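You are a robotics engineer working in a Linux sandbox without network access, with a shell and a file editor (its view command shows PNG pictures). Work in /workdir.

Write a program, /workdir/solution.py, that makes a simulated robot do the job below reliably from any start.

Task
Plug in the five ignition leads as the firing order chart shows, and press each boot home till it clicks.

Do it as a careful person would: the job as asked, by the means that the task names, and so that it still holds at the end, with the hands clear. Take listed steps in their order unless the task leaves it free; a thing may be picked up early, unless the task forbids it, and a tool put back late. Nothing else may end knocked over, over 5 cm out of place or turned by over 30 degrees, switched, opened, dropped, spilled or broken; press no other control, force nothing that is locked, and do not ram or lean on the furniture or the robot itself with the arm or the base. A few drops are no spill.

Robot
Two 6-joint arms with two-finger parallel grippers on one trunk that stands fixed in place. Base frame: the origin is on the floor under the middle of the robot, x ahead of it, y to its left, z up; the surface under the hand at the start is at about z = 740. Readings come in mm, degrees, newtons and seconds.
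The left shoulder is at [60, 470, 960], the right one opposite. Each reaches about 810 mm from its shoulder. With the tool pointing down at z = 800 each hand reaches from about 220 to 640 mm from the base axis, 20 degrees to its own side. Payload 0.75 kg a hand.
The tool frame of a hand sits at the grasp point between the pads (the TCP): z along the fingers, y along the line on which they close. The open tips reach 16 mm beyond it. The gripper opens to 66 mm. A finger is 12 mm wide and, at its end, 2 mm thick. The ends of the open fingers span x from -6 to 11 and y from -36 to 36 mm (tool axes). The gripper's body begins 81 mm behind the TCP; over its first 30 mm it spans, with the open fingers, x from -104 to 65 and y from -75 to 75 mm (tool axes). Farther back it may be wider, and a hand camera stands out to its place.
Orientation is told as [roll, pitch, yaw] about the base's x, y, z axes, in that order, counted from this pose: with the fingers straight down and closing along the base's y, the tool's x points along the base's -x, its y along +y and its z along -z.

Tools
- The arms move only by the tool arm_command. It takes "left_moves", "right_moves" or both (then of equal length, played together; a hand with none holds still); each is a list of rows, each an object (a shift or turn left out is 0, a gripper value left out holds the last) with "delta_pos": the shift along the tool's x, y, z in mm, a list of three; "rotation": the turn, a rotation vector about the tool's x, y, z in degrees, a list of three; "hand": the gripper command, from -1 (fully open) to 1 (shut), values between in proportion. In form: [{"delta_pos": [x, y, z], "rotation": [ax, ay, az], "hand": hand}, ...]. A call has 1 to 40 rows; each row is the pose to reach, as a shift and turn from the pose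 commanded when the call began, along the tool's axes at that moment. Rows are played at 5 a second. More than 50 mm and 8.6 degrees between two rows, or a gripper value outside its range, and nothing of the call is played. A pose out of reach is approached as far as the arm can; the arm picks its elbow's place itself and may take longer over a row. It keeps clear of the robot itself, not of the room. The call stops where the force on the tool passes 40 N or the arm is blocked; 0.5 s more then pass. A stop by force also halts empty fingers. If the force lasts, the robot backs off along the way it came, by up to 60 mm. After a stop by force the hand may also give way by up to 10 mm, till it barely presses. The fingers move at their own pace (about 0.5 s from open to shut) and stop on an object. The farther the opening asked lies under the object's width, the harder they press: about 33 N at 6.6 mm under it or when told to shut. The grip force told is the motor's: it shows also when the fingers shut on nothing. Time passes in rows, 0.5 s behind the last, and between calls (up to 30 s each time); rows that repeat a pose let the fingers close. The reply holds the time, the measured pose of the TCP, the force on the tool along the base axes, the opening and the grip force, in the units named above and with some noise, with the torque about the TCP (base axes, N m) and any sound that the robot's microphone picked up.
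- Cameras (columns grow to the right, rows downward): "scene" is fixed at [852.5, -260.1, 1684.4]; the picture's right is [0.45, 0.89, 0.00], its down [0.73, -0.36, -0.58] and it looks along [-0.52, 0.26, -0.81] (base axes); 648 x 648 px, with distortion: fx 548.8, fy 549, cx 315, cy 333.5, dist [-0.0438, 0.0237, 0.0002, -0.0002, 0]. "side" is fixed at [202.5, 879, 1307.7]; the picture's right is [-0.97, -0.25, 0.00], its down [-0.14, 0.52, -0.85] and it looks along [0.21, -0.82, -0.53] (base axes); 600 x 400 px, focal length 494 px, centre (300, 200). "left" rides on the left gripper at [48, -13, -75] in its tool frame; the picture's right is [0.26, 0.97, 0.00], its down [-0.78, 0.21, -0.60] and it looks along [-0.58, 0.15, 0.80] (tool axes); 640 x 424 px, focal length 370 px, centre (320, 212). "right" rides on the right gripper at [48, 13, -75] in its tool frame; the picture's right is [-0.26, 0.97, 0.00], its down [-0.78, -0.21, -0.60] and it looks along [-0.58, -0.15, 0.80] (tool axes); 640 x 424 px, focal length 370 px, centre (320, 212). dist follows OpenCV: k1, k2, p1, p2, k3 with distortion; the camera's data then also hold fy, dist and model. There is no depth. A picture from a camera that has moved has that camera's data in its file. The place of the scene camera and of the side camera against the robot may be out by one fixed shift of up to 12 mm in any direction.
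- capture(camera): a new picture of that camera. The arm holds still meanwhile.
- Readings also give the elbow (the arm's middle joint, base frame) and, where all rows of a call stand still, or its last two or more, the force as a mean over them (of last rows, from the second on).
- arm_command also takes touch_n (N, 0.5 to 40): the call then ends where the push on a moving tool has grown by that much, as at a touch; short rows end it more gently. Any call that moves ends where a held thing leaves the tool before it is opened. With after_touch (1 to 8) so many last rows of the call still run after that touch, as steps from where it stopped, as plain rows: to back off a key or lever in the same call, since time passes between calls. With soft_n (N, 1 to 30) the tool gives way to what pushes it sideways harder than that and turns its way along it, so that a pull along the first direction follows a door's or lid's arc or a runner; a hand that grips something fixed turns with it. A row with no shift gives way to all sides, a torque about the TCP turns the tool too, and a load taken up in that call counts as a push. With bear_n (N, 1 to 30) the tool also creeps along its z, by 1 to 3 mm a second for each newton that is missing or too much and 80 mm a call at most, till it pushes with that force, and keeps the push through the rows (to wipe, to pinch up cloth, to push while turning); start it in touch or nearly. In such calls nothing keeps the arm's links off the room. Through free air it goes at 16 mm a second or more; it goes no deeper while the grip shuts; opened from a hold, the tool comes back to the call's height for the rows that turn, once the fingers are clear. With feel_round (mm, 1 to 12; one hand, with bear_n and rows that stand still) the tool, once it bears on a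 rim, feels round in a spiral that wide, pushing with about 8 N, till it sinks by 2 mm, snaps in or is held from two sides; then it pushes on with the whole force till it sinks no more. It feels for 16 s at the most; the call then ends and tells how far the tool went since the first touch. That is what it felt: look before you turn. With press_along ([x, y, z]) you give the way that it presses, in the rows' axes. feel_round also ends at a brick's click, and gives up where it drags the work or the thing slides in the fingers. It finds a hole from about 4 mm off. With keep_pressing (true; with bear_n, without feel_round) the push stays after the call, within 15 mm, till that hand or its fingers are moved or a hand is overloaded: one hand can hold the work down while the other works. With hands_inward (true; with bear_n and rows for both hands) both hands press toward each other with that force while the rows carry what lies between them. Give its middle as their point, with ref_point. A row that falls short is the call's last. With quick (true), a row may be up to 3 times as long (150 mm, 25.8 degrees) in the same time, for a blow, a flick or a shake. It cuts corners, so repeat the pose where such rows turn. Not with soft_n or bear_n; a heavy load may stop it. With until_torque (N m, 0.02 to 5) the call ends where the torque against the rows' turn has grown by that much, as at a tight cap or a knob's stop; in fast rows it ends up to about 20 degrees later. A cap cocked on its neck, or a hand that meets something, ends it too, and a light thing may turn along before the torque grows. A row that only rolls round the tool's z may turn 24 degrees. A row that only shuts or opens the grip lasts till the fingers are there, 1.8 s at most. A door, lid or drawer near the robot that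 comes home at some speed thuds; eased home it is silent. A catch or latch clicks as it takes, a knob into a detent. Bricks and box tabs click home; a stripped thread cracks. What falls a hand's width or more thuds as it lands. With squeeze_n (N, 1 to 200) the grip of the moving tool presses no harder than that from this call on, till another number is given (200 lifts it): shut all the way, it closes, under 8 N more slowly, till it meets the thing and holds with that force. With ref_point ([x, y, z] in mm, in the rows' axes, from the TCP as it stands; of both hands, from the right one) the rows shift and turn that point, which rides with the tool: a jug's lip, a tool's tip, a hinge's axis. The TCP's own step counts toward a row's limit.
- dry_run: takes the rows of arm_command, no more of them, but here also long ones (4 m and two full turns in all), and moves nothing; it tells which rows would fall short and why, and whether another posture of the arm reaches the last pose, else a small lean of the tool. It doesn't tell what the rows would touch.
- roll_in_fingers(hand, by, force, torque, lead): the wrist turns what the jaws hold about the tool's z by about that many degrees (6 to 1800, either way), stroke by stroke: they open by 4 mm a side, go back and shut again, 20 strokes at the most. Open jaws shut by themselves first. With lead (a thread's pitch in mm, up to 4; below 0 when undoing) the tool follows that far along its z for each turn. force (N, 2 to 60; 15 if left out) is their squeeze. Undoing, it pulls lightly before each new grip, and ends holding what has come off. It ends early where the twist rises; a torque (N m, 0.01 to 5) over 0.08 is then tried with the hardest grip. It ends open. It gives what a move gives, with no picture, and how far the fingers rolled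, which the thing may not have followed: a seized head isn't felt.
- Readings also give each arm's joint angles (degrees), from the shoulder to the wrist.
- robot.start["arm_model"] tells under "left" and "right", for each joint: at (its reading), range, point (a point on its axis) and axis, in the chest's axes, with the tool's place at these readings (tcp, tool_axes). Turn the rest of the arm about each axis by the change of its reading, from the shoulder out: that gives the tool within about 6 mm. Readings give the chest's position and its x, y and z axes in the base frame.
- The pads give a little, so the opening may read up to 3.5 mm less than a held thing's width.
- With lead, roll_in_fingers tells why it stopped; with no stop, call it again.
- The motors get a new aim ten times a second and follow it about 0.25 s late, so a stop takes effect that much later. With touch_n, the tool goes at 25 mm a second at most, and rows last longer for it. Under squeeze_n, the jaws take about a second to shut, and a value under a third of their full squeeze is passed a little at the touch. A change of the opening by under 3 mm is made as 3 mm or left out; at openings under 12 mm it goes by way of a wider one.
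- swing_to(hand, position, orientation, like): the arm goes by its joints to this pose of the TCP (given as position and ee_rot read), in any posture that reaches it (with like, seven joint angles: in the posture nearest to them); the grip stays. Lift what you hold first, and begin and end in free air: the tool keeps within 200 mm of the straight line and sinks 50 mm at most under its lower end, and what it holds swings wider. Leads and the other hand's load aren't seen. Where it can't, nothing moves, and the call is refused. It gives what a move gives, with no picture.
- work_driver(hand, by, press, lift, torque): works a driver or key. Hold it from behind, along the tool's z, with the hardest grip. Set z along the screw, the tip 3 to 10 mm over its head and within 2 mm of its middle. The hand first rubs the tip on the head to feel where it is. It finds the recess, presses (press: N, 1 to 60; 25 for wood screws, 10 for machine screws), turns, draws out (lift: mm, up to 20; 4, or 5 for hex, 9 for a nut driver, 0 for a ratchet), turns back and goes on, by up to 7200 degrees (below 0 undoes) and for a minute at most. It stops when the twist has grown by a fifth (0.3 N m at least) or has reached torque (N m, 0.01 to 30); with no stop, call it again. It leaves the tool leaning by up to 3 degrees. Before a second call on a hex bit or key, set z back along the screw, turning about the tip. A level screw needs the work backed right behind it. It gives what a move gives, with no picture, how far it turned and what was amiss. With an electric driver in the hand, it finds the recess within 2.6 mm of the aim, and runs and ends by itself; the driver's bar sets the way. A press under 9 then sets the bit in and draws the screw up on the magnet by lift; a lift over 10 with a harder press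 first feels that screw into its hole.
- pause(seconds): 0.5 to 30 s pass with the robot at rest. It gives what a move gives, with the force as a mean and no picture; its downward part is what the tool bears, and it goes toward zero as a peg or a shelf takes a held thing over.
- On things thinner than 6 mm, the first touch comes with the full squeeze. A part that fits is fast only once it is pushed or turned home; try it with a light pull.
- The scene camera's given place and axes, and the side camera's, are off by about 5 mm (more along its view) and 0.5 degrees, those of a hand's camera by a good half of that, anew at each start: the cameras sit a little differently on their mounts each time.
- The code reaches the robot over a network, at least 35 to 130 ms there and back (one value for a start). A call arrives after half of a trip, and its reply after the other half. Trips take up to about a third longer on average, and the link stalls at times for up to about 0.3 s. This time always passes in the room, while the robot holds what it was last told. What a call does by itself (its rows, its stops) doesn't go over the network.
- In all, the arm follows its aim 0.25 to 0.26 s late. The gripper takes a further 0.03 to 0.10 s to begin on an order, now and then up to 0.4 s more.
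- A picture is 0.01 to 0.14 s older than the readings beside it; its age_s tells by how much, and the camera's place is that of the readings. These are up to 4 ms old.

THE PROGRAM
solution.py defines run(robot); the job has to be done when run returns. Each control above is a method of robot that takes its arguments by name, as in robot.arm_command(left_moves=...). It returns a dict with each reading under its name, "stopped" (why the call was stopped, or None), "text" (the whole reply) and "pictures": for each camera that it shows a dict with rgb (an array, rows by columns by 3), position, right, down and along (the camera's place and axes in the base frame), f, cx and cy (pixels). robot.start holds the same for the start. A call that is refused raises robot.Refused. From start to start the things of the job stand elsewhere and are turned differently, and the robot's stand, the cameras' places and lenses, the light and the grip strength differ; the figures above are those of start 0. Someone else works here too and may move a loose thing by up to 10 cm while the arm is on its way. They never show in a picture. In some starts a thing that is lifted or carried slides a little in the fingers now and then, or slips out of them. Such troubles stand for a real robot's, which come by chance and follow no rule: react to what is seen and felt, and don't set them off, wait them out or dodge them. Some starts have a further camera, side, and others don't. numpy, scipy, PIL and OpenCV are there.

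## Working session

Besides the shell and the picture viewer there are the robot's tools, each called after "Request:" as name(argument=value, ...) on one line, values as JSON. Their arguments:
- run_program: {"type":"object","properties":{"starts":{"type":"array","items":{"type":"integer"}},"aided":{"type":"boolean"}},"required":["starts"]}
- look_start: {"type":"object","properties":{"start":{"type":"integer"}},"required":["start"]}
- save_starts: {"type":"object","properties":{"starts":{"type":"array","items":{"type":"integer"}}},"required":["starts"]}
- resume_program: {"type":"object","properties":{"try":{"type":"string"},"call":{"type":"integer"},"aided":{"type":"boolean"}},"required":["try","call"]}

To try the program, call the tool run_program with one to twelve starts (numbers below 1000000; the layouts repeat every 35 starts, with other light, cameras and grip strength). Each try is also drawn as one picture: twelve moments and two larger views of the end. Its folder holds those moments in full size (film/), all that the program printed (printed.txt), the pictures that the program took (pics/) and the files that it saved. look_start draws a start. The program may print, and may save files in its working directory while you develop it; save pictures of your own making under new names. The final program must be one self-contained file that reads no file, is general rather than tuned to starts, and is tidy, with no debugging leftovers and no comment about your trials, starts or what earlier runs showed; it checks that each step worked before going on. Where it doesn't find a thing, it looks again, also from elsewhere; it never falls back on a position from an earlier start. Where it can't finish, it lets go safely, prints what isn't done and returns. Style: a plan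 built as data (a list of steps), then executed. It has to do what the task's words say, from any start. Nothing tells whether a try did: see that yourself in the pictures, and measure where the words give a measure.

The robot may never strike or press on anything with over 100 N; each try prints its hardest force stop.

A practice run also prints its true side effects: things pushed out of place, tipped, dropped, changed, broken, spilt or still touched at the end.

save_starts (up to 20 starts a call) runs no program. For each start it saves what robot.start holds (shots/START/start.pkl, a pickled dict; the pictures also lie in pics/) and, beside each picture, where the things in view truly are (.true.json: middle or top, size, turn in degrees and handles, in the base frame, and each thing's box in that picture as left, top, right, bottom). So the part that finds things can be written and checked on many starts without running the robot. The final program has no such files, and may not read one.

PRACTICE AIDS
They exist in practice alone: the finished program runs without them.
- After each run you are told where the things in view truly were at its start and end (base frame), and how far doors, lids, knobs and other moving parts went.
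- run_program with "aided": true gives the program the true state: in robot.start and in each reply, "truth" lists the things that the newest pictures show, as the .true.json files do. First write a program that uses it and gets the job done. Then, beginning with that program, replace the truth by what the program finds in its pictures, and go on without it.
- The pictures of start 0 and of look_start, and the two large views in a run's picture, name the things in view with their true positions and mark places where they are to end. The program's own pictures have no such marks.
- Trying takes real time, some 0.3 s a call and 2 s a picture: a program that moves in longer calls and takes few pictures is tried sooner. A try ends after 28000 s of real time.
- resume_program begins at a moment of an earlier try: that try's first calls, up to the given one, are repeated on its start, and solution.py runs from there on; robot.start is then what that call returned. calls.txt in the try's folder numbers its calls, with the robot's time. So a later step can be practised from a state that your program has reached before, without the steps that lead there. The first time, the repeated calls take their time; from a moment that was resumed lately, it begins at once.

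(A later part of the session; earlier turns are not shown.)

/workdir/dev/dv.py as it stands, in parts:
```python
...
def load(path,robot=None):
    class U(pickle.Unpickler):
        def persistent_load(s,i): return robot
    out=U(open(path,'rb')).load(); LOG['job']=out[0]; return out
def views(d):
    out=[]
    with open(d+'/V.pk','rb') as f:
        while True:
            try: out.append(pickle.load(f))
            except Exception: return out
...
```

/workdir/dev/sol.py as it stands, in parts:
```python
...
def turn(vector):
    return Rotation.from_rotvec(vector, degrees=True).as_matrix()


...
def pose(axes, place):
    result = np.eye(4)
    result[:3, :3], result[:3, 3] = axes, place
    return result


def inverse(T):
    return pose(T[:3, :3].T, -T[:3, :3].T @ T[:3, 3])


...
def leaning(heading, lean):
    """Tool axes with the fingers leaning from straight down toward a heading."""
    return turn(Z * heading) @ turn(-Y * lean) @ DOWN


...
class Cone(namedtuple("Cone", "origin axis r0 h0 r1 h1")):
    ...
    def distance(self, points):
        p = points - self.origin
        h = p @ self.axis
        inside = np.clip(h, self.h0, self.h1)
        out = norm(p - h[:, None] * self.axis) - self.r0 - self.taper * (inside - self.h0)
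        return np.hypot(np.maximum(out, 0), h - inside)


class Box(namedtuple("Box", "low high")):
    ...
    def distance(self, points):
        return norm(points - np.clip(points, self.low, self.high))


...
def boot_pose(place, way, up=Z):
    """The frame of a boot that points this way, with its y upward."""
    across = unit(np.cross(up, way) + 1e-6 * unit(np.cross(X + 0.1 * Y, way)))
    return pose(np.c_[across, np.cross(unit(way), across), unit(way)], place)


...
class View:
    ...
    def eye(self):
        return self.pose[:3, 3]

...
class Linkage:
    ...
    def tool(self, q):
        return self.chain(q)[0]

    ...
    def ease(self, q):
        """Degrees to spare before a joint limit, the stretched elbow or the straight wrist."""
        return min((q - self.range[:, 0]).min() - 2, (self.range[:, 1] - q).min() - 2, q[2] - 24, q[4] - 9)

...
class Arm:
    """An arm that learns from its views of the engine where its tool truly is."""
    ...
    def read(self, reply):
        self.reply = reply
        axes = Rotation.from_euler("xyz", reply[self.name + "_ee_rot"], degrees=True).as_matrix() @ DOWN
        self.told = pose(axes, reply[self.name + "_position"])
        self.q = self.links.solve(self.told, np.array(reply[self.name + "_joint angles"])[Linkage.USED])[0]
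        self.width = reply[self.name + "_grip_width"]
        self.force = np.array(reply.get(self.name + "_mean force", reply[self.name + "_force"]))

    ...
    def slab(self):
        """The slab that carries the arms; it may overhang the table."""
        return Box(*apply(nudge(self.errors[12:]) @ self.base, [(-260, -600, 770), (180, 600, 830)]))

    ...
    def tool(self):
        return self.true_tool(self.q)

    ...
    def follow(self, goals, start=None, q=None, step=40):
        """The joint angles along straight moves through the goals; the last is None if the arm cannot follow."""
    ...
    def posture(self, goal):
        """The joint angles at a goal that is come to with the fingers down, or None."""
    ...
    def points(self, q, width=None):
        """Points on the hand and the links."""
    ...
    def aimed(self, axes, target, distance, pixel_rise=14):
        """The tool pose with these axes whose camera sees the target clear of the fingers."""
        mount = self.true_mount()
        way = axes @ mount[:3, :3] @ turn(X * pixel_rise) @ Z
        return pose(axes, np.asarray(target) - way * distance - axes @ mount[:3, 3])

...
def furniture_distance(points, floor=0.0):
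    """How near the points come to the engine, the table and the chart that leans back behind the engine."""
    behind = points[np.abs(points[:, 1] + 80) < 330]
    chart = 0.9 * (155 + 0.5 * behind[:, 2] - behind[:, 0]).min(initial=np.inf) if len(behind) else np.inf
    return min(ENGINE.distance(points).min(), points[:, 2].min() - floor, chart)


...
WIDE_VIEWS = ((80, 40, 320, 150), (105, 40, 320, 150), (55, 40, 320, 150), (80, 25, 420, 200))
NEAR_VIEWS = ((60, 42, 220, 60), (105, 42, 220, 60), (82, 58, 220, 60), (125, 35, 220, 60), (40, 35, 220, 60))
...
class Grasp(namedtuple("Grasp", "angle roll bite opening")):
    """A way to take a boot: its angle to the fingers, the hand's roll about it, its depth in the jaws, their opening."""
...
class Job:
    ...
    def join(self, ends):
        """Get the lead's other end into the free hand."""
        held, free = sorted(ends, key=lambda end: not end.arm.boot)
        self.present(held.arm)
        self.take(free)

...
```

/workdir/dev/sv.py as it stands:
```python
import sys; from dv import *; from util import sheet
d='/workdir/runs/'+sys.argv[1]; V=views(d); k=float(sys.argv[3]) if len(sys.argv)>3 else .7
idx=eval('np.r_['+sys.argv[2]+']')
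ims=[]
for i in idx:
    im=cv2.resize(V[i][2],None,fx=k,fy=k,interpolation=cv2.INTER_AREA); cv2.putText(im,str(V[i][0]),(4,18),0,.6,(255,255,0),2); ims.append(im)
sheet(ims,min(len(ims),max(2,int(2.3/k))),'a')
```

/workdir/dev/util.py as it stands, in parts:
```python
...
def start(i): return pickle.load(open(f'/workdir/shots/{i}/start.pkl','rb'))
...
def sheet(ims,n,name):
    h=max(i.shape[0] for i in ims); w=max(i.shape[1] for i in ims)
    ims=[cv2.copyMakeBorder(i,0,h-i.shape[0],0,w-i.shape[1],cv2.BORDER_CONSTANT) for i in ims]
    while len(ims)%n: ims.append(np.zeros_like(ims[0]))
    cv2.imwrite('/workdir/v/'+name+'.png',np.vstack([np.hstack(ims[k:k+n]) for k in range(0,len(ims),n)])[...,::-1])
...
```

View /workdir/v/a.png

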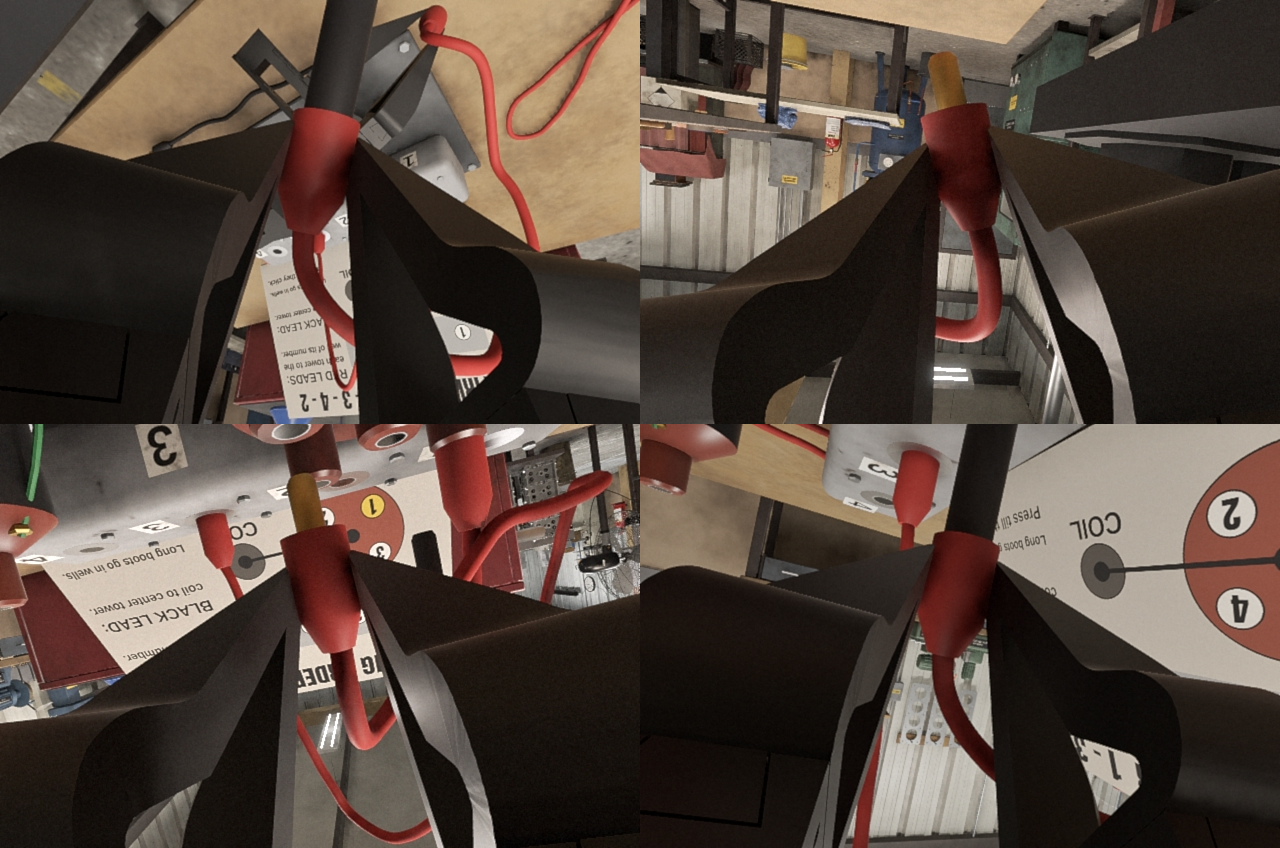

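```bash
cd /workdir/dev; python3 - <<'E'
from util import *
import rec
from dv import fmt
ims=[]
for g in ('034_start50/film/11_619s.png','034_start43/film/'+sorted(__import__('os').listdir('/workdir/runs/034_start43/film'))[-1]):
    im=cv2.imread('/workdir/runs/'+g)[...,::-1]
    ims.append(cv2.resize(im[140:320,260:460],None,fx=3.5,fy=3.5,interpolation=cv2.INTER_CUBIC))
sheet(ims,2,'a')
R=rec.load('034_start50')
print(type(R),len(R),type(R[0]), [type(x) for x in R[0]] if not isinstance(R[0],dict) else R[0].keys())
E
cat rec.py
```

```text
"""Development wrapper: records replies, logs to a file, saves and restores state for resumed tries."""
import pickle, os, sys, time, numpy as np
np.set_printoptions(suppress=True,linewidth=220,precision=2)
class Rec:
    def __init__(s,robot):
        s._r=robot; s.start=robot.start; s.Refused=robot.Refused; s.n=0; s.f=open('rec.pk','wb'); s.last=robot.start; s.truth=robot.start.get('truth')
        pickle.dump(('start',{},{k:v for k,v in robot.start.items() if k!='pictures'}),s.f)
    def __getattr__(s,name):
        def call(**kw):
            s.n+=1
            r=getattr(s._r,name)(**kw); pickle.dump((name,kw,{k:v for k,v in r.items() if k not in('pictures','text')}),s.f); s.f.flush(); s.last=r
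            if r.get('truth') is not None: s.truth=r['truth']
            ex={k:v for k,v in r.items() if not k.startswith(('left_','right_','left joints','right joints','chest','text','pictures','time','truth','taken')) and v}
            ex={k:v for k,v in ex.items() if not k.startswith(('stopped in','stops so','all rows','dry'))}
            if ex and name!='dry_run': print(f'  [{s.n} {name}]',str(ex)[:230])
            return r
        return call
def tolog(): sys.stdout=open('log.txt','w',buffering=1)
def load(d):
    out=[]
    with open(d+'/rec.pk','rb') as f:
        while True:
            try: out.append(pickle.load(f))
            except Exception: return out
def save_state(arms,extra=None,name='state.pk'):
    pickle.dump(([dict(a.__dict__,robot=None) for a in arms],extra),open(name,'wb'))
def load_state(path,robot,cls):
    S=pickle.load(open(path,'rb'))
    D,extra=S if isinstance(S,tuple) else (S,None)
    arms=[]
    for d in D:
        a=cls.__new__(cls); a.trim=np.zeros((2,6)); a.__dict__.update(d); a.robot=robot; arms.append(a)
    return arms,extraTraceback (most recent call last):
  File "<stdin>", line 9, in <module>
  File "/workdir/dev/rec.py", line 21, in load
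    with open(d+'/rec.pk','rb') as f:
         ~~~~^^^^^^^^^^^^^^^^^^
FileNotFoundError: [Errno 2] No such file or directory: '034_start50/rec.pk'
```

View /workdir/v/a.png

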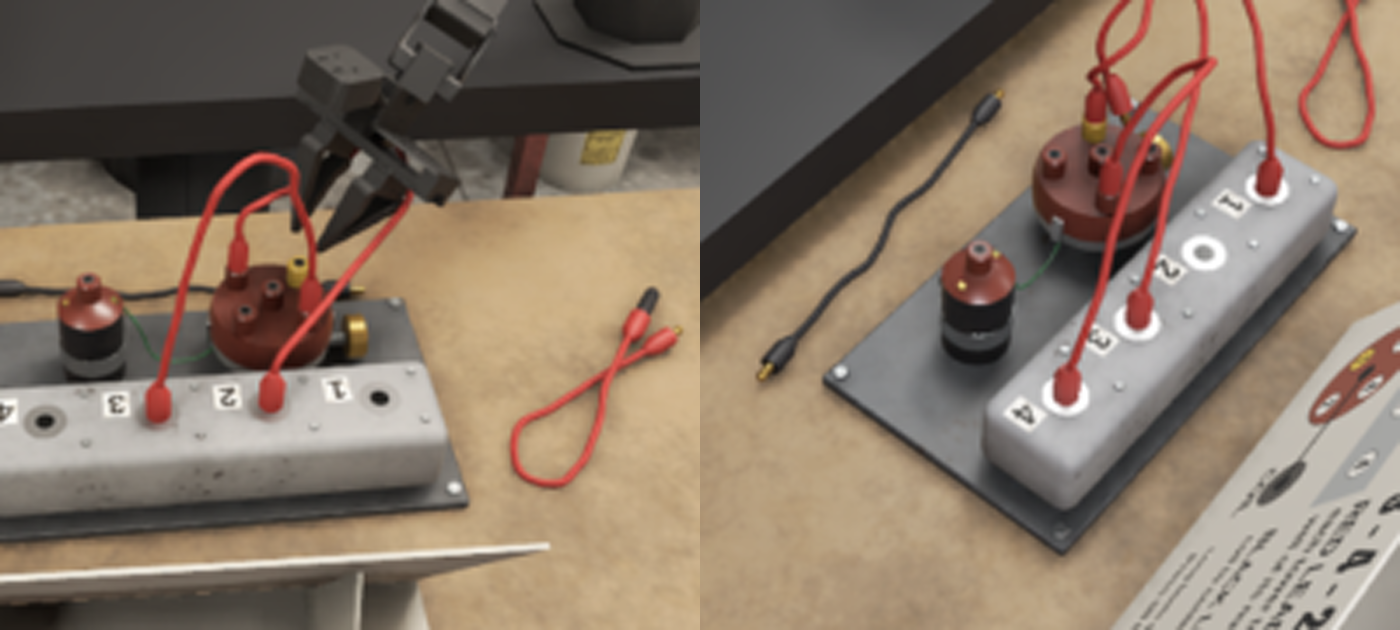

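```bash
cd /workdir/runs; c() { sed 's/ (the readings are from after.*//; s/np.int64//; s/np.float64//g' | cut -c1-${1:-170}; }; sed -n '146,158p;214,283p' 034_start43/log.txt | grep -v 'push \|cal \|clear_hands\|survey .* \[\]' | c; echo ...; sed -n '617,677p' 034_start43/log.txt | grep -v 'push \|cal \|clear_hands\|survey\|refind' | c 150
```

```text
width 15.2
== red lead 2 join call 257 t=411 cpu=34
v46@262 hang [(0.98, [ -54.07, -246.23, 146.69], [ 0.07, -0. , -1. ])]
hang offset [ 85.96 -73.04 -294.05]
v47@266 hang [(0.95, [-123.11, -247.77, 132.65], [ 0.06, 0.03, -1. ])]
v48@268 hang [(1.0, [-122.36, -246.43, 132.31], [ 0.05, 0.02, -1. ])]
options [(0.65, -117), (0.52, -107), (0.46, -127), (0.28, -37), (0.21, -47)]
v49@270 refind [ 1.1 0.14 -0. 0.71 1.57 -0.17] [0.71]
v50@273 refind [ -7.25 5.56 -167.16 -10.87 -26.21 -4.98] [0.0, 0.63]
v51@275 refind [ 1.21 -2.46 0. 0.2 0.57 1.03] [0.0]
width 0.0
red lead 2: the left hand did not close on the boot alone
options [(0.49, -115), (0.34, -125), (0.3, -105), (0.08, -135), (0.07, -46)]
v81@392 refind [ 0.17 0.48 -0. -0.29 -0.17 0.44] [0.68, 0.51]
v82@395 refind [ -0.39 3.38 6.69 -10.69 -23.22 -4.24] [0.0, 0.64]
v83@397 refind [ 1.61 1.51 -0. -0.01 0.89 -0.19] [0.0]
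width 16.8
== red lead 2 approach call 398 t=688 cpu=69
v84@399 hold right [-4.74 0.14 -0. 0.53 0.16 0.66] 0.69 [77, 76, 75, 20, 76, 33] 15.1
ways tower 2 [(22.5, 1.0), (26.5, 1.0), (18.5, 1.0)] 84.73 4.78 -19.27
v85@400 hold left [ 1.01 -1.9 0.01 0.09 3.65 -0.63] 0.49 [52, 26, 24, 32, 26, 29] 16.8
ways well 2 [(-101.5, 0.89), (-105.5, 0.89), (-97.5, 0.88)] 52.01 12.88 -18.91
halfway right
  [402 arm_command] {'stopped': 'stopped in row 12 (left hand): the force on the tool passed its limit at 40 N
red lead 2: the left arm was stopped: stopped in row 12 (left hand): the force on the tool passed its limit at 40 N
== red lead 2 approach call 402 t=696 cpu=70
v86@403 hold right [-0.34 -0.1 -0. -0.15 1.12 0.51] 0.59 [66, 62, 59, 33, 61, 65] 15.0
ways tower 2 [(22.5, 1.0), (26.5, 1.0), (18.5, 1.0)] 85.07 5.76 -19.71
v87@404 hold left [-2.07 0.44 0.02 -0.04 -1.14 5.61] 0.78 [55, 57, 42, 40, 44, 80] 16.7
ways well 2 [(-101.5, 1.0), (-105.5, 1.0), (-97.5, 1.0)] 54.07 11.06 -24.36
== red lead 2 plug call 407 t=704 cpu=71
v88@412 hold right [-0.95 0.27 -0.02 -0.01 -1.19 -0.31] 0.47 [53, 54, 35, 46, 27, 21] 15.0
engine [0. 0. 0. 0. 0. 0.] 0 0 [-0. 0. 0.]
  [419 arm_command] {'right hand out of reach, approached as far as the arm can': "row 1 (row 1: the arm would meet the robot's body; short by 4.0 mm and 1.0 degrees)"}
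red lead 2: the right arm was stopped: out of reach
== red lead 2 approach call 420 t=720 cpu=72
v89@421 hold left [-0.44 0.89 -0. 0.15 0.12 0.08] 0.62 [67, 34, 32, 35, 28, 26] 16.6
ways well 2 [(-101.5, 1.0), (-105.5, 1.0), (-97.5, 1.0)] 54.50 11.03 -24.41
v90@422 hold right [-3.34 0.54 -0. 0.23 1.2 0.04] 0.49 [54, 25, 54, 44, 39, 31] 14.8
ways tower 2 [(26.5, 1.0), (30.5, 1.0), (38.5, 1.0)] 89.36 4.03 -18.58
== red lead 2 plug call 425 t=725 cpu=72
v91@427 hold right [-0.14 0. -0. -0.02 -0.03 0. ] 0.51 [56, 23, 22, 55, 32, 47] 14.7
engine [0. 0. 0. 0. 0. 0.] 0 0 [-0. 0. 0.]
  [432 arm_command] {'right hand out of reach, approached as far as the arm can': "row 2 (row 2: the arm would meet the robot's body; short by 3.0 mm and 1.0 degrees)"}
red lead 2: the right arm was stopped: out of reach
== the hands let_go call 433 t=735 cpu=73
  [434 arm_command] {'stopped': 'stopped in row 4 (left hand): the force on the tool passed its limit at 40 N
the hands: the left arm was stopped: stopped in row 4 (left hand): the force on the tool passed its limit at 40 N
== the hands let_go call 434 t=736 cpu=73
let go [-117.35 142.68 92.63]
== the hands let_go call 439 t=749 cpu=73
let go [ -48.77 -397.45 27.99]
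== black lead fetch call 446 t=768 cpu=74
v92@448 survey left 14 [(0, 0.89, [-147.04, 45.72, 9.9 ])]
v93@451 survey right 14 [(0.76, 0.86, [-103.09, -261.17, 7.12])]
v95@462 refind [ 0.22 -0.02 -0. -0.14 1.02 -0.41] [1.0]
v96@467 refind [-0.01 0.04 -0. 0.19 0.07 -0.21] [0.97]
  [469 arm_command] {'right hand out of reach, approached as far as the arm can': "row 1 (row 1: the arm would meet the robot's body; short by 7.0 mm and 0.0 degrees)"}
black lead: the right arm was stopped: out of reach
== black lead fetch call 473 t=811 cpu=76
v97@475 survey left 14 [(0, 0.87, [-146.84, 45.45, 8.98])]
v98@478 survey right 14 [(0.31, 0.82, [-103.27, -261.2 , 6.28])]
v99@483 survey right 14 [(0.27, 0.48, [-103.78, -260.62, 6.95])]
v100@489 survey left 14 [(0, 0.92, [-146.93, 44.93, 7.61])]
v101@492 survey right 14 [(0.31, 0.98, [-102.82, -261.2 , 7.41])]
v102@498 survey left 14 [(0, 0.45, [-146.87, 43.59, 7.26])]
v103@502 refind [ 0.63 -0.04 -0. 0.05 1.82 -0.33] [1.0]
v104@506 refind [ 0.08 0.01 -0. 0.13 0.16 -0.52] [0.94]
  [508 arm_command] {'right hand out of reach, approached as far as the arm can': "row 1 (row 1: the arm would meet the robot's body; short by 6.0 mm and 0.0 degrees)"}
black lead: the right arm was stopped: out of reach
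...
== red lead 1 join call 1134 t=1945 cpu=392
v229@1138 hang [(1.0, [ -44.12, -275.49, 135.87], [ 0.04, -0. , -1. ])]
hang offset [ 59.92 -85.17 -300.66]
v230@1142 hang [(1.0, [-119.06, -277.82, 135.85], [ 0.04, 0.01, -1. ])]
v231@1144 hang [(1.0, [-117.8 , -276.16, 135.67], [ 0.03, 0. , -1. ])]
options [(0.49, -113), (0.41, -103), (0.25, -123), (0.2, -43), (0.02, -53)]
width 17.5
== red lead 1 approach call 1152 t=1978 cpu=396
v235@1153 hold right [-2.05 -0.73 0. 0.38 -1.7 0.28] 0.62 [56, 18, 57, 31, 31, 30] 14.6
ways tower 1 [(22.5, 1.0), (26.5, 1.0), (30.5, 1.0)] 62.04 5.22 -19.38
v236@1154 hold left [-1.58 1.18 0.06 0.51 -2.38 4.88] 0.79 [56, 69, 42, 88, 86, 89] 17.5
ways well 1 [(-75.0, 1.0), (-71.0, 1.0), (-79.0, 1.0)] 54.58 6.10 -24.12
halfway right
== red lead 1 plug call 1157 t=1990 cpu=397
v237@1162 hold right [-0.72 0.64 -0. -0.12 0.11 0.02] 0.56 [52, 32, 17, 21, 22, 25] 14.6
engine [-0.14 0.04 -0.01 0.23 -0.53 0.33] 82 0.43 [-0.39 -0.45 0.17]
  [1177 arm_command] {'heard': 'snap'}
pressed tower 1 [0. 0. 0.] [ 0.34 0.14 -14.6 ] [ 0.37 0. -14.6 ] snap
== red lead 1 plug call 1181 t=2026 cpu=398
v238@1185 hold left [ 28.1 1.44 0.3 -0. -11.21 -2.14] 0.37 [12, 15, 23, 53, 8, 20] 16.5
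red lead 1: the boot has slid in the left hand
== red lead 1 approach call 1186 t=2032 cpu=398
v239@1187 hold left [ 3.78 -0.71 -0. 0.03 0.25 -0.83] 0.44 [65, 22, 19, 25, 25, 25] 16.5
ways well 1 [(-75.0, 1.0), (-71.0, 1.0), (-79.0, 1.0)] 22.74 4.72 -28.93
== red lead 1 plug call 1188 t=2036 cpu=398
v240@1192 hold left [ 0.46 -0.27 -0. -0.05 0.2 -0.18] 0.41 [62, 11, 24, 19, 28, 18] 16.5
engine [ 0.02 0.05 -0.11 0.39 -0.28 0.06] 43 0.2 [-0.24 -0.28 0.33]
  [1209 arm_command] {'heard': 'snap'}
pressed well 1 [0. 0. 0.] [ 0.15 -1.64 -40.32] [ 1.62 -0.28 -40.32] snap
  [1213 arm_command] {'stopped': 'stopped in row 8 (left hand): the force on the tool passed its limit at 50 N
red lead 1: the left arm was stopped: stopped in row 8 (left hand): the force on the tool passed its limit at 50 N
```

```bash
cd /workdir/dev; python3 sv.py 034_start43 '46,47,48,49,50,51,235,236,238' .62
```

```text
(no output)
```

View /workdir/v/a.png

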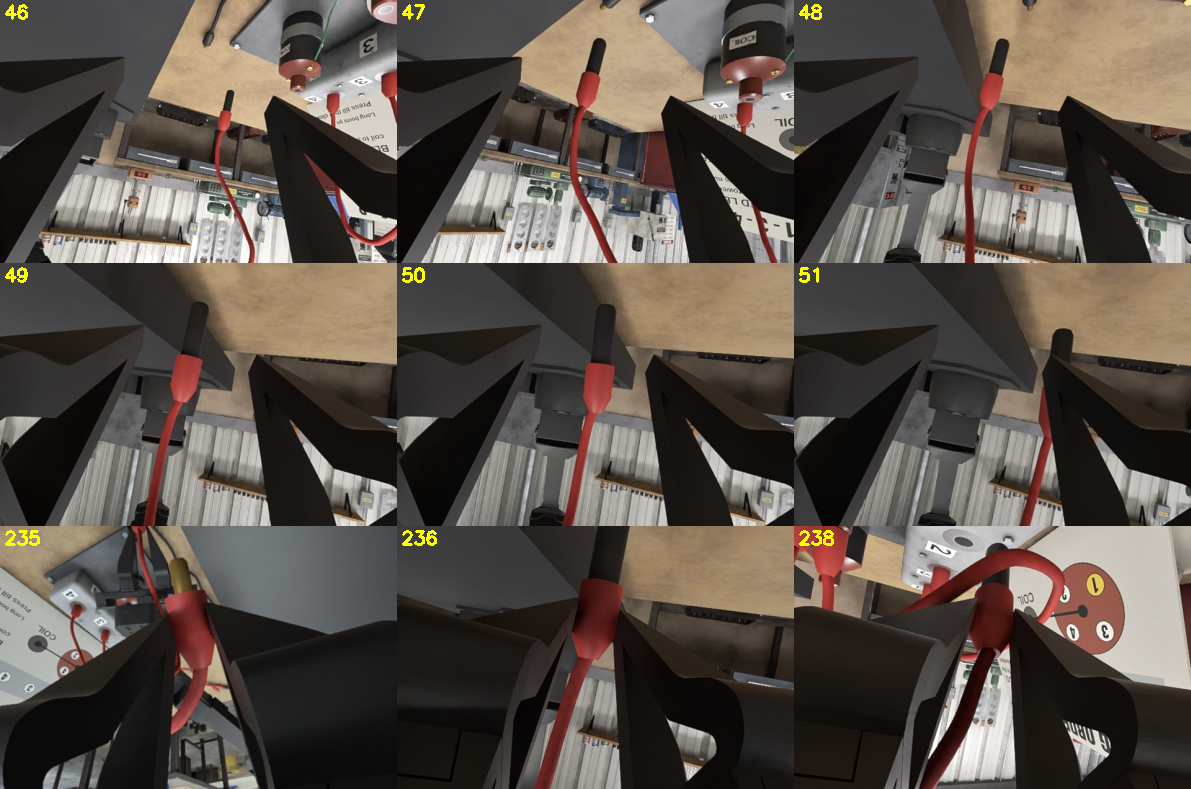

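```bash
cd /workdir/runs; c() { sed 's/ (the readings are from after.*//; s/np.int64//; s/np.float64//g' | cut -c1-${1:-170}; }; sed -n '255,272p' 034_start51/log.txt | grep -v 'clear_hands' | c; echo; sed -n '172,196p' 034_start55/log.txt | grep -v 'push \|clear_hands' | c; echo; sed -n '255,410p' 034_start55/log.txt | grep 'pressed\|hold\|engine\|grasp\|black lead:' | c 130 | head -32; cd ../dev; python3 - <<'E'
from util import *
from dv import views
import re
ims=[]
for s,ln in ((51,272),(55,195)):
    L=open(f'/workdir/runs/034_start{s}/log.txt').read().split('\n')[ln-6:ln]
    idx=[int(m) for l in L for m in re.findall(r'v(\d+)@',l)][:3]; V=views(f'/workdir/runs/034_start{s}')
    ims+=[cv2.resize(V[i][2],None,fx=.62,fy=.62,interpolation=cv2.INTER_AREA) for i in idx]
sheet(ims,3,'a')
E
```

```text
 push 21 [ 0.93 -0.62 -13.98] [ 0.71 -0.65 14.84]
pressed centre tower [0. 0. 0.] [ 0.93 -0.62 -13.98] [ 1.09 0.22 -13.98] snap
== red lead 1 fetch call 444 t=674 cpu=58
v73@446 survey left 40 [(0.5, 1.0, [-81.2 , 177.47, 10.05])]
v74@449 survey left 40 [(0.5, 0.49, [-81.56, 177.57, 10.97])]
v75@452 survey right 14 []
v76@454 survey left 40 [(0.22, 0.23, [-82.41, 176.01, 9.02])]
v77@457 survey right 14 []
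v78@460 refind [-2.73 -0.19 -0. 0.26 2.92 0.45] [0.97]
v79@463 refind [-0.33 -0.05 0. -0.12 -0.02 -0.35] [0.83]
grasp Grasp(angle=(56), roll=0, bite=7.5, opening=24.0)
width 16.4
== red lead 1 join call 467 t=700 cpu=59
v80@472 hang []
v81@474 hang []
v82@476 hang []
v83@478 hang []
red lead 1: the hanging boot is not to be seen

  [298 arm_command] {'heard': 'snap'}
pressed tower 2 [0. 0. 0.] [ 0.12 0.15 -14.9 ] [ 0.17 0.1 -14.9 ] snap
== red lead 2 plug call 302 t=491 cpu=38
v53@305 hold left [-11.08 -0.07 -0. 0.04 2.05 0.15] 0.8 [92, 92, 45, 40, 93, 48] 16.3
red lead 2: the boot has slid in the left hand
== red lead 2 approach call 306 t=496 cpu=38
v54@307 hold left [-0.11 0.04 0. 0. 0.03 0.02] 0.78 [91, 46, 61, 90, 63, 79] 16.3
ways well 2 [] 61.30 6.10 -18.70
let go [-118.63 144.03 91.01]
red lead 2: the boot sat badly in the left hand
== red lead 2 unplug call 311 t=508 cpu=39
width 14.6
  [326 arm_command] {'heard': 'pop'}
== red lead 2 join call 327 t=533 cpu=39
v55@332 hang []
v56@334 hang []
v57@336 hang []
v58@338 hang []
red lead 2: the hanging boot is not to be seen

v91@448 hold left [ 2.39 0.22 0. 0.36 -2.49 1.96] 0.71 [68, 41, 43, 69, 28, 51] 15.6
v92@457 hold right [ 3.53 1.66 0.01 0.11 -0.56 1.03] 0.58 [52, 41, 36, 38, 38, 37] 14.6
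engine [0. 0. 0. 0. 0. 0.] 0 0 [-0. 0. 0.]
pressed coil [0. 0. 0.] [ 1.2 0.72 -2.04] [ 1.16 0.79 -2.04] 
v93@469 hold right [-0.67 0.08 0. -0.12 0.74 0.2 ] 0.57 [52, 37, 45, 44, 36, 37] 14.6
engine [0. 0. 0. 0. 0. 0.] 0 0 [-0. -0. 0.]
pressed coil [-1. 0.06 0. ] [-0.54 0.96 -2.45] [-0.6 0.92 -2.45] 
v94@484 hold right [-0.47 -0.03 0. -0.09 0.46 0.14] 0.57 [51, 33, 35, 34, 49, 48] 14.6
engine [0. 0. 0. 0. 0. 0.] 0 0 [-0. -0. 0.]
pressed coil [-0.09 -1.5 0. ] [ 0.39 -0.3 -2.64] [ 0.41 -0.28 -2.64] 
black lead: the boot does not click in coil
v95@500 hold right [-0.08 -0.06 0. -0.03 0.22 0.01] 0.59 [53, 31, 32, 36, 48, 28] 14.6
v96@501 hold left [-1.05 -0.2 0. -0.08 0.09 0.3 ] 0.65 [64, 33, 30, 25, 64, 33] 15.6
v97@506 hold right [-1.74 -1.25 0.07 0.19 -0.68 0.19] 0.55 [51, 38, 38, 26, 52, 52] 14.6
engine [0. 0. 0. 0. 0. 0.] 0 0 [-0. -0. 0.]
pressed coil [0. 0. 0.] [ 1.03 1.7 -2.89] [ 0.8 1.82 -2.89] 
black lead: the boot does not click in coil
v98@528 hold left [-0.01 -0.08 -0. -0.01 0.04 -0.04] 0.66 [63, 32, 63, 23, 39, 42] 15.6
v99@529 hold right [ 1.36 0.78 0. -0.3 0.95 -0.16] 0.57 [51, 27, 39, 30, 39, 50] 14.6
v100@534 hold right [ 0.44 0.23 -0. 0.05 -0.23 -0.03] 0.61 [55, 37, 30, 30, 25, 38] 14.6
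engine [0. 0. 0. 0. 0. 0.] 0 0 [-0. -0. 0.]
pressed coil [0. 0. 0.] [ 0.82 0.67 -2.45] [ 0.73 0.77 -2.45] 
v101@547 hold right [ 0.45 0.08 0. 0.1 -0.43 -0.15] 0.63 [57, 36, 28, 33, 28, 33] 14.6
engine [0. 0. 0. 0. 0. 0.] 0 0 [-0. -0. 0.]
pressed coil [-1.49 0.2 0. ] [-1.35 1.3 -2.4 ] [-1.51 1.12 -2.4 ] 
v102@563 hold right [ 0.01 0. 0. -0.05 0.08 0.01] 0.55 [48, 37, 32, 30, 39, 44] 14.6
engine [0. 0. 0. 0. 0. 0.] 0 0 [0. 0. 0.]
pressed coil [-0.2 -1.49 0. ] [ 0.45 -0.23 -2.26] [ 0.48 -0.17 -2.26] 
v103@577 hold right [-0.44 -0.07 -0. -0.04 0.37 0.12] 0.6 [54, 36, 37, 51, 48, 33] 14.6
engine [0. 0. 0. 0. 0. 0.] 0 0 [-0. -0. 0.]
pressed coil [-1.68 -1.29 0. ] [-1.31 0.1 -2.31] [-1.31 -0.07 -2.31] 
v104@590 hold right [ 0.18 0.01 -0. -0.06 0.06 -0. ] 0.58 [53, 35, 42, 32, 28, 50] 14.6
```

View /workdir/v/a.png

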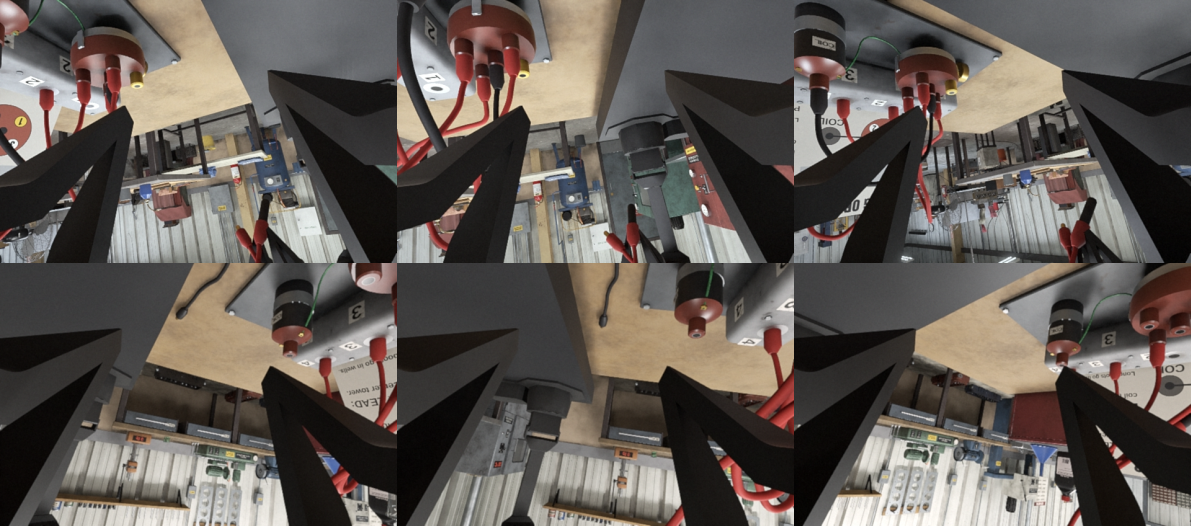

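```bash
cd /workdir/runs; c() { sed 's/ (the readings are from after.*//; s/np.int64//; s/np.float64//g' | cut -c1-${1:-170}; }; grep 'pressed coil' 034_start55/log.txt | tail -5 | c; grep 'cal right' 034_start55/log.txt | c 120; grep -m1 -B22 'pressed well' 034_start54/log.txt | grep push | c | tr '\n' ' '; echo; grep -h 'pressed' 034_start*/log.txt | awk '{print $2,$3,$NF}' | sed 's/\[.* / /' | sort | uniq -c | tr '\n' ';'; echo; grep -h '^engine' 034_start*/log.txt | grep -c ' 0 0 '; cd ../dev; python3 - <<'E'
import rec,numpy as np
R=rec.load('/workdir/runs/034_start55')
print([ (k,np.round(R[k][2].get('right_mean force',R[k][2]['right_force'])).tolist(),round(R[k][2]['right_position'][2],1)) for k in range(316,328)])
from util import *
im=[cv2.imread(f)[...,::-1] for f in sorted(glob.glob('/workdir/runs/034_start55/film/*'))[6:8]]
from dv import views
V=views('/workdir/runs/034_start55')
sheet([cv2.resize(V[i][2],None,fx=.62,fy=.62,interpolation=cv2.INTER_AREA) for i in (53,92,99)],3,'a')
E
```

```text
pressed coil [ 2.97 -0.39 0. ] [ 3.54 0.39 -2.1 ] [ 3.46 0.85 -2.1 ] 
pressed coil [ 2.28 -1.81 0. ] [ 4. -0.47 -2.23] [ 4.03 0.06 -2.23] 
pressed coil [ 1.72 -2.24 0. ] [ 2.07 -2.28 -2.31] [ 2.35 -1.99 -2.31] 
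pressed coil [-0.33 -2.48 0. ] [ 0.14 -1.78 -1.95] [ 0.37 -1.75 -1.95] 
pressed coil [0. 0. 0.] [ -0.77 0.28 -15.09] [ -0.8 0.18 -15.09] snap
v6@26 cal right -45 5 [ 2.12 0.13 4.25 -1.49 5.58 3.43] 391 0.63
v7@29 cal right -100 5 [ 0.12 -0.02 -0.04 3.3 -1.88 -0.34] 350 0.56
v8@32 cal right -90 40 [-0.18 0.78 0.15 0.02 -0.33 4.11] 387 0.6
v9@35 cal right -45 30 [ 0.03 0.24 0.12 0.02 0.8 -0.27] 252 0.54
v10@38 cal right -30 -25 [ 0.29 0.13 0.06 -0.73 1.2 -0.09] 255 0.52
 push 1 [0.41 0.1 0.5 ] [-0.13 0.66 4.03]  push 1 [ 0.57 -0.57 -2.84] [0.13 0.76 4.38]  push 1 [ 0.85 -0.92 -4.07] [-3.76 4.27 8.04]  push 5 [ 0.8 -1.1 -5.36] [-2.3 3.1 7.74]  push 9 [ 0.75 -0.82 -7.45] [ 0.85 -0.21 7.41]  push 9 [ 0.95 -1.14 -8.81] [0.65 0.02 8.27]  push 13 [ 0.92 -1.06 -9.89] [-2.02 0.03 10.61]  push 17 [ 0.99 -1.07 -10.38] [-2.33 1.11 13.42]  push 21 [ 0.81 -1.04 -10.91] [-1.66 -0.41 16.03]  push 25 [ 0.36 -0.42 -15.36] [ 1.42 -1. 16.34]  push 1 [ 2.13 -2.7 -0.64] [1.04 0.24 2.81]  push 1 [ 2.36 -2.17 -0.65] [-3.55 -3.12 7.36]  push 5 [ 2.71 -1.68 -0.76] [-1.46 -1.55 7.73]  push 9 [ 2.76 -1.12 -0.97] [-0.36 -0.98 9.91]  push 13 [ 2.82 -1.09 -0.96] [ 0.69 0.26 10.86]  push 17 [ 3.11 -0.85 -1.02] [ 0.16 -0.11 13.45] 
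      6 centre tower snap;      1 coil  -1.24];      1 coil  -1.95];      1 coil  -2.04];      1 coil  -2.23];      1 coil  -2.26];      2 coil  -2.31];      2 coil  -2.45];      1 coil  -2.64];      1 coil  -2.89];      2 coil  ];      6 coil  snap;      6 tower 1 snap;      7 tower 2 snap;      8 tower 3 snap;      1 tower 4 -0.56];      7 tower 4 snap;      1 well 1 -1.03];      6 well 1 snap;      6 well 2 snap;      1 well 3 -1.02];      8 well 3 snap;      1 well 4 -0.86];      7 well 4 snap;
15
[(316, [2.0, 1.0, -7.0], 856.6), (317, [1.0, 5.0, -11.0], 856.7), (318, [1.0, 0.0, -13.0], 857.0), (319, [1.0, 3.0, -15.0], 857.7), (320, [1.0, 10.0, -15.0], 858.5), (321, [-0.0, 2.0, -19.0], 859.2), (322, [1.0, 12.0, -21.0], 859.7), (323, [-1.0, 6.0, -21.0], 864.0), (324, [-2.0, 2.0, -23.0], 864.7), (325, [-1.0, 6.0, -25.0], 865.5), (326, [-2.0, 9.0, -25.0], 867.8), (327, [-1.0, -2.0, -2.0], 915.1)]
```

View /workdir/v/a.png

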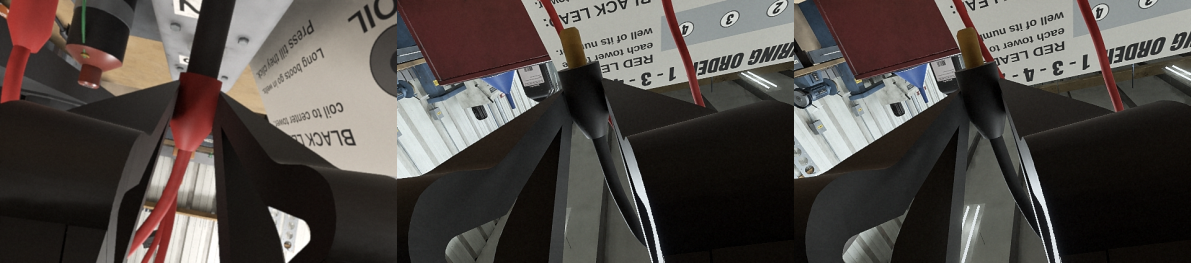

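```bash
cd /workdir/dev; grep -m2 -B24 'pressed well.*snap' ../runs/034_start42/log.txt | grep push | awk '{gsub(/[][]/,""); printf "%s:%s ",$2,$5}'; echo; sed -n '440,447p' ../runs/034_start55/log.txt | cut -c1-120; cat > t16.py <<'E'
from util import *
from sol import *
import sol
sol.note=lambda *a:None
st=start(0)
class Rb: start=st
for ex in (348,448):
  base=inverse(pose(np.eye(3),[ex,60,740]))
  job=Job(Rb); job.arms=[Arm(Rb,h,base) for h in('left','right')]; job.arms[0].other,job.arms[1].other=job.arms[::-1]
  arm=job.arms[1]
  for y in (-60,-20,20,60,100):
    m=np.array([-120,y-60,135.])
    def ok(T):
        q=arm.posture(T); return q is not None and min(furniture_distance(arm.points(q)),arm.slab.distance(arm.points(q)).min())>5
    w=''.join('x' if any(ok(arm.aimed(leaning(h,l+k),m,d,10)) for k in(0,10,-10)) else '.' for h,l,d,_ in WIDE_VIEWS)
    n=''.join('x' if any(ok(arm.aimed(leaning(h,l+k),m,d,10)) for k in(0,10,-10)) else '.' for h,l,d,_ in NEAR_VIEWS)
    g=Grasp(56,0,9,50); out=[]
    for way in [-Z]+[turn(Z*h)@turn(Y*55)@X for h in (0,90,180,270)]:
        s=''
        for h in range(0,160,15):
            fr=boot_pose(m+10*way,way,turn(Z*h)@-X); b=g.tool(fr,70); q=arm.posture(b)
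            p=[q] if q is None else [q,*arm.follow([g.tool(fr)],b,q)]
            s+='.' if p[-1] is None else '_' if min(furniture_distance(arm.points(p[-1])),arm.slab.distance(arm.points(p[-1])).min())<8 else str(int(min(9,min(arm.links.ease(q) for q in p)/3)))
        out.append(s)
    print(ex,y,w,n,*out)
E
python3 t16.py
```

```text
17:-10.45 21:-15. 1:0.17 1:-3.44 1:-6.41 1:-9.66 1:-11.9 1:-13.84 1:-14.25 5:-15.71 9:-16.26 13:-19.1 13:-21.54 13:-22.46 17:-23.63 21:-24.58 25:-34.78 25:-39.93 13:-8.55 13:-9.14 17:-10.63 21:-14.84 1:-1.59 1:-2.79 5:-7.39 5:-11.69 5:-14.9 5:-16.69 5:-19.92 5:-21.9 5:-22.54 9:-22.94 13:-23.35 17:-24.25 21:-31.41 21:-38.08 
== red lead 1 fetch call 695 t=1130 cpu=90
v112@697 survey left 40 [(1.0, 1.0, [-122.14, 217.18, 9.22])]
v113@701 refind [-0.22 -0.03 -0. -0.17 1. 0.15] [0.89]
v114@706 refind [-0.12 -0.05 -0. 0.13 -0.01 0.04] [0.81]
grasp Grasp(angle=np.int64(49), roll=0, bite=7.5, opening=34.0)
width 16.3
  [711 arm_command] {'stopped': 'stopped in row 6 (left hand): the held thing left the tool; the commanded pose is now t
red lead 1: the boot slipped out of the left hand
348 -60 xxxx xxxxx 99973279999 _____2..279 ..........0 99316999___ 99999799994
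348 -20 xxxx xxxxx 99974169998 _____3..369 ....._...11 99415999___ 69999899982
348 20 xxxx xxxxx 99973159997 _____4..269 1.......023 9951489995_ 3799999996.
348 60 xxxx xxxxx 69972.49995 .____6..279 30....._243 896138997_. .479999960.
348 100 xxxx xxxxx 37972.38962 .____70.279 52....0____ 498237986_. ..3689972..
448 -60 xxxx xxxxx 99840599995 __670...599 ....0101332 99459999__. 8999889994.
448 -20 xxxx xxxxx 9984.489972 __882...699 .....112431 99548999__. 699999997..
448 20 xxxx xxxxx 9983.37996. __894..0699 1....22342. 9964799851. 369999984..
448 60 xxxx xxxxx 6993.16974. __795..1598 4....2243_. 697479863.. .3689995...
448 100 xxxx xxxxx 3694.06851. ._6870.1585 62...334_.. .78578741.. ..25776....
```

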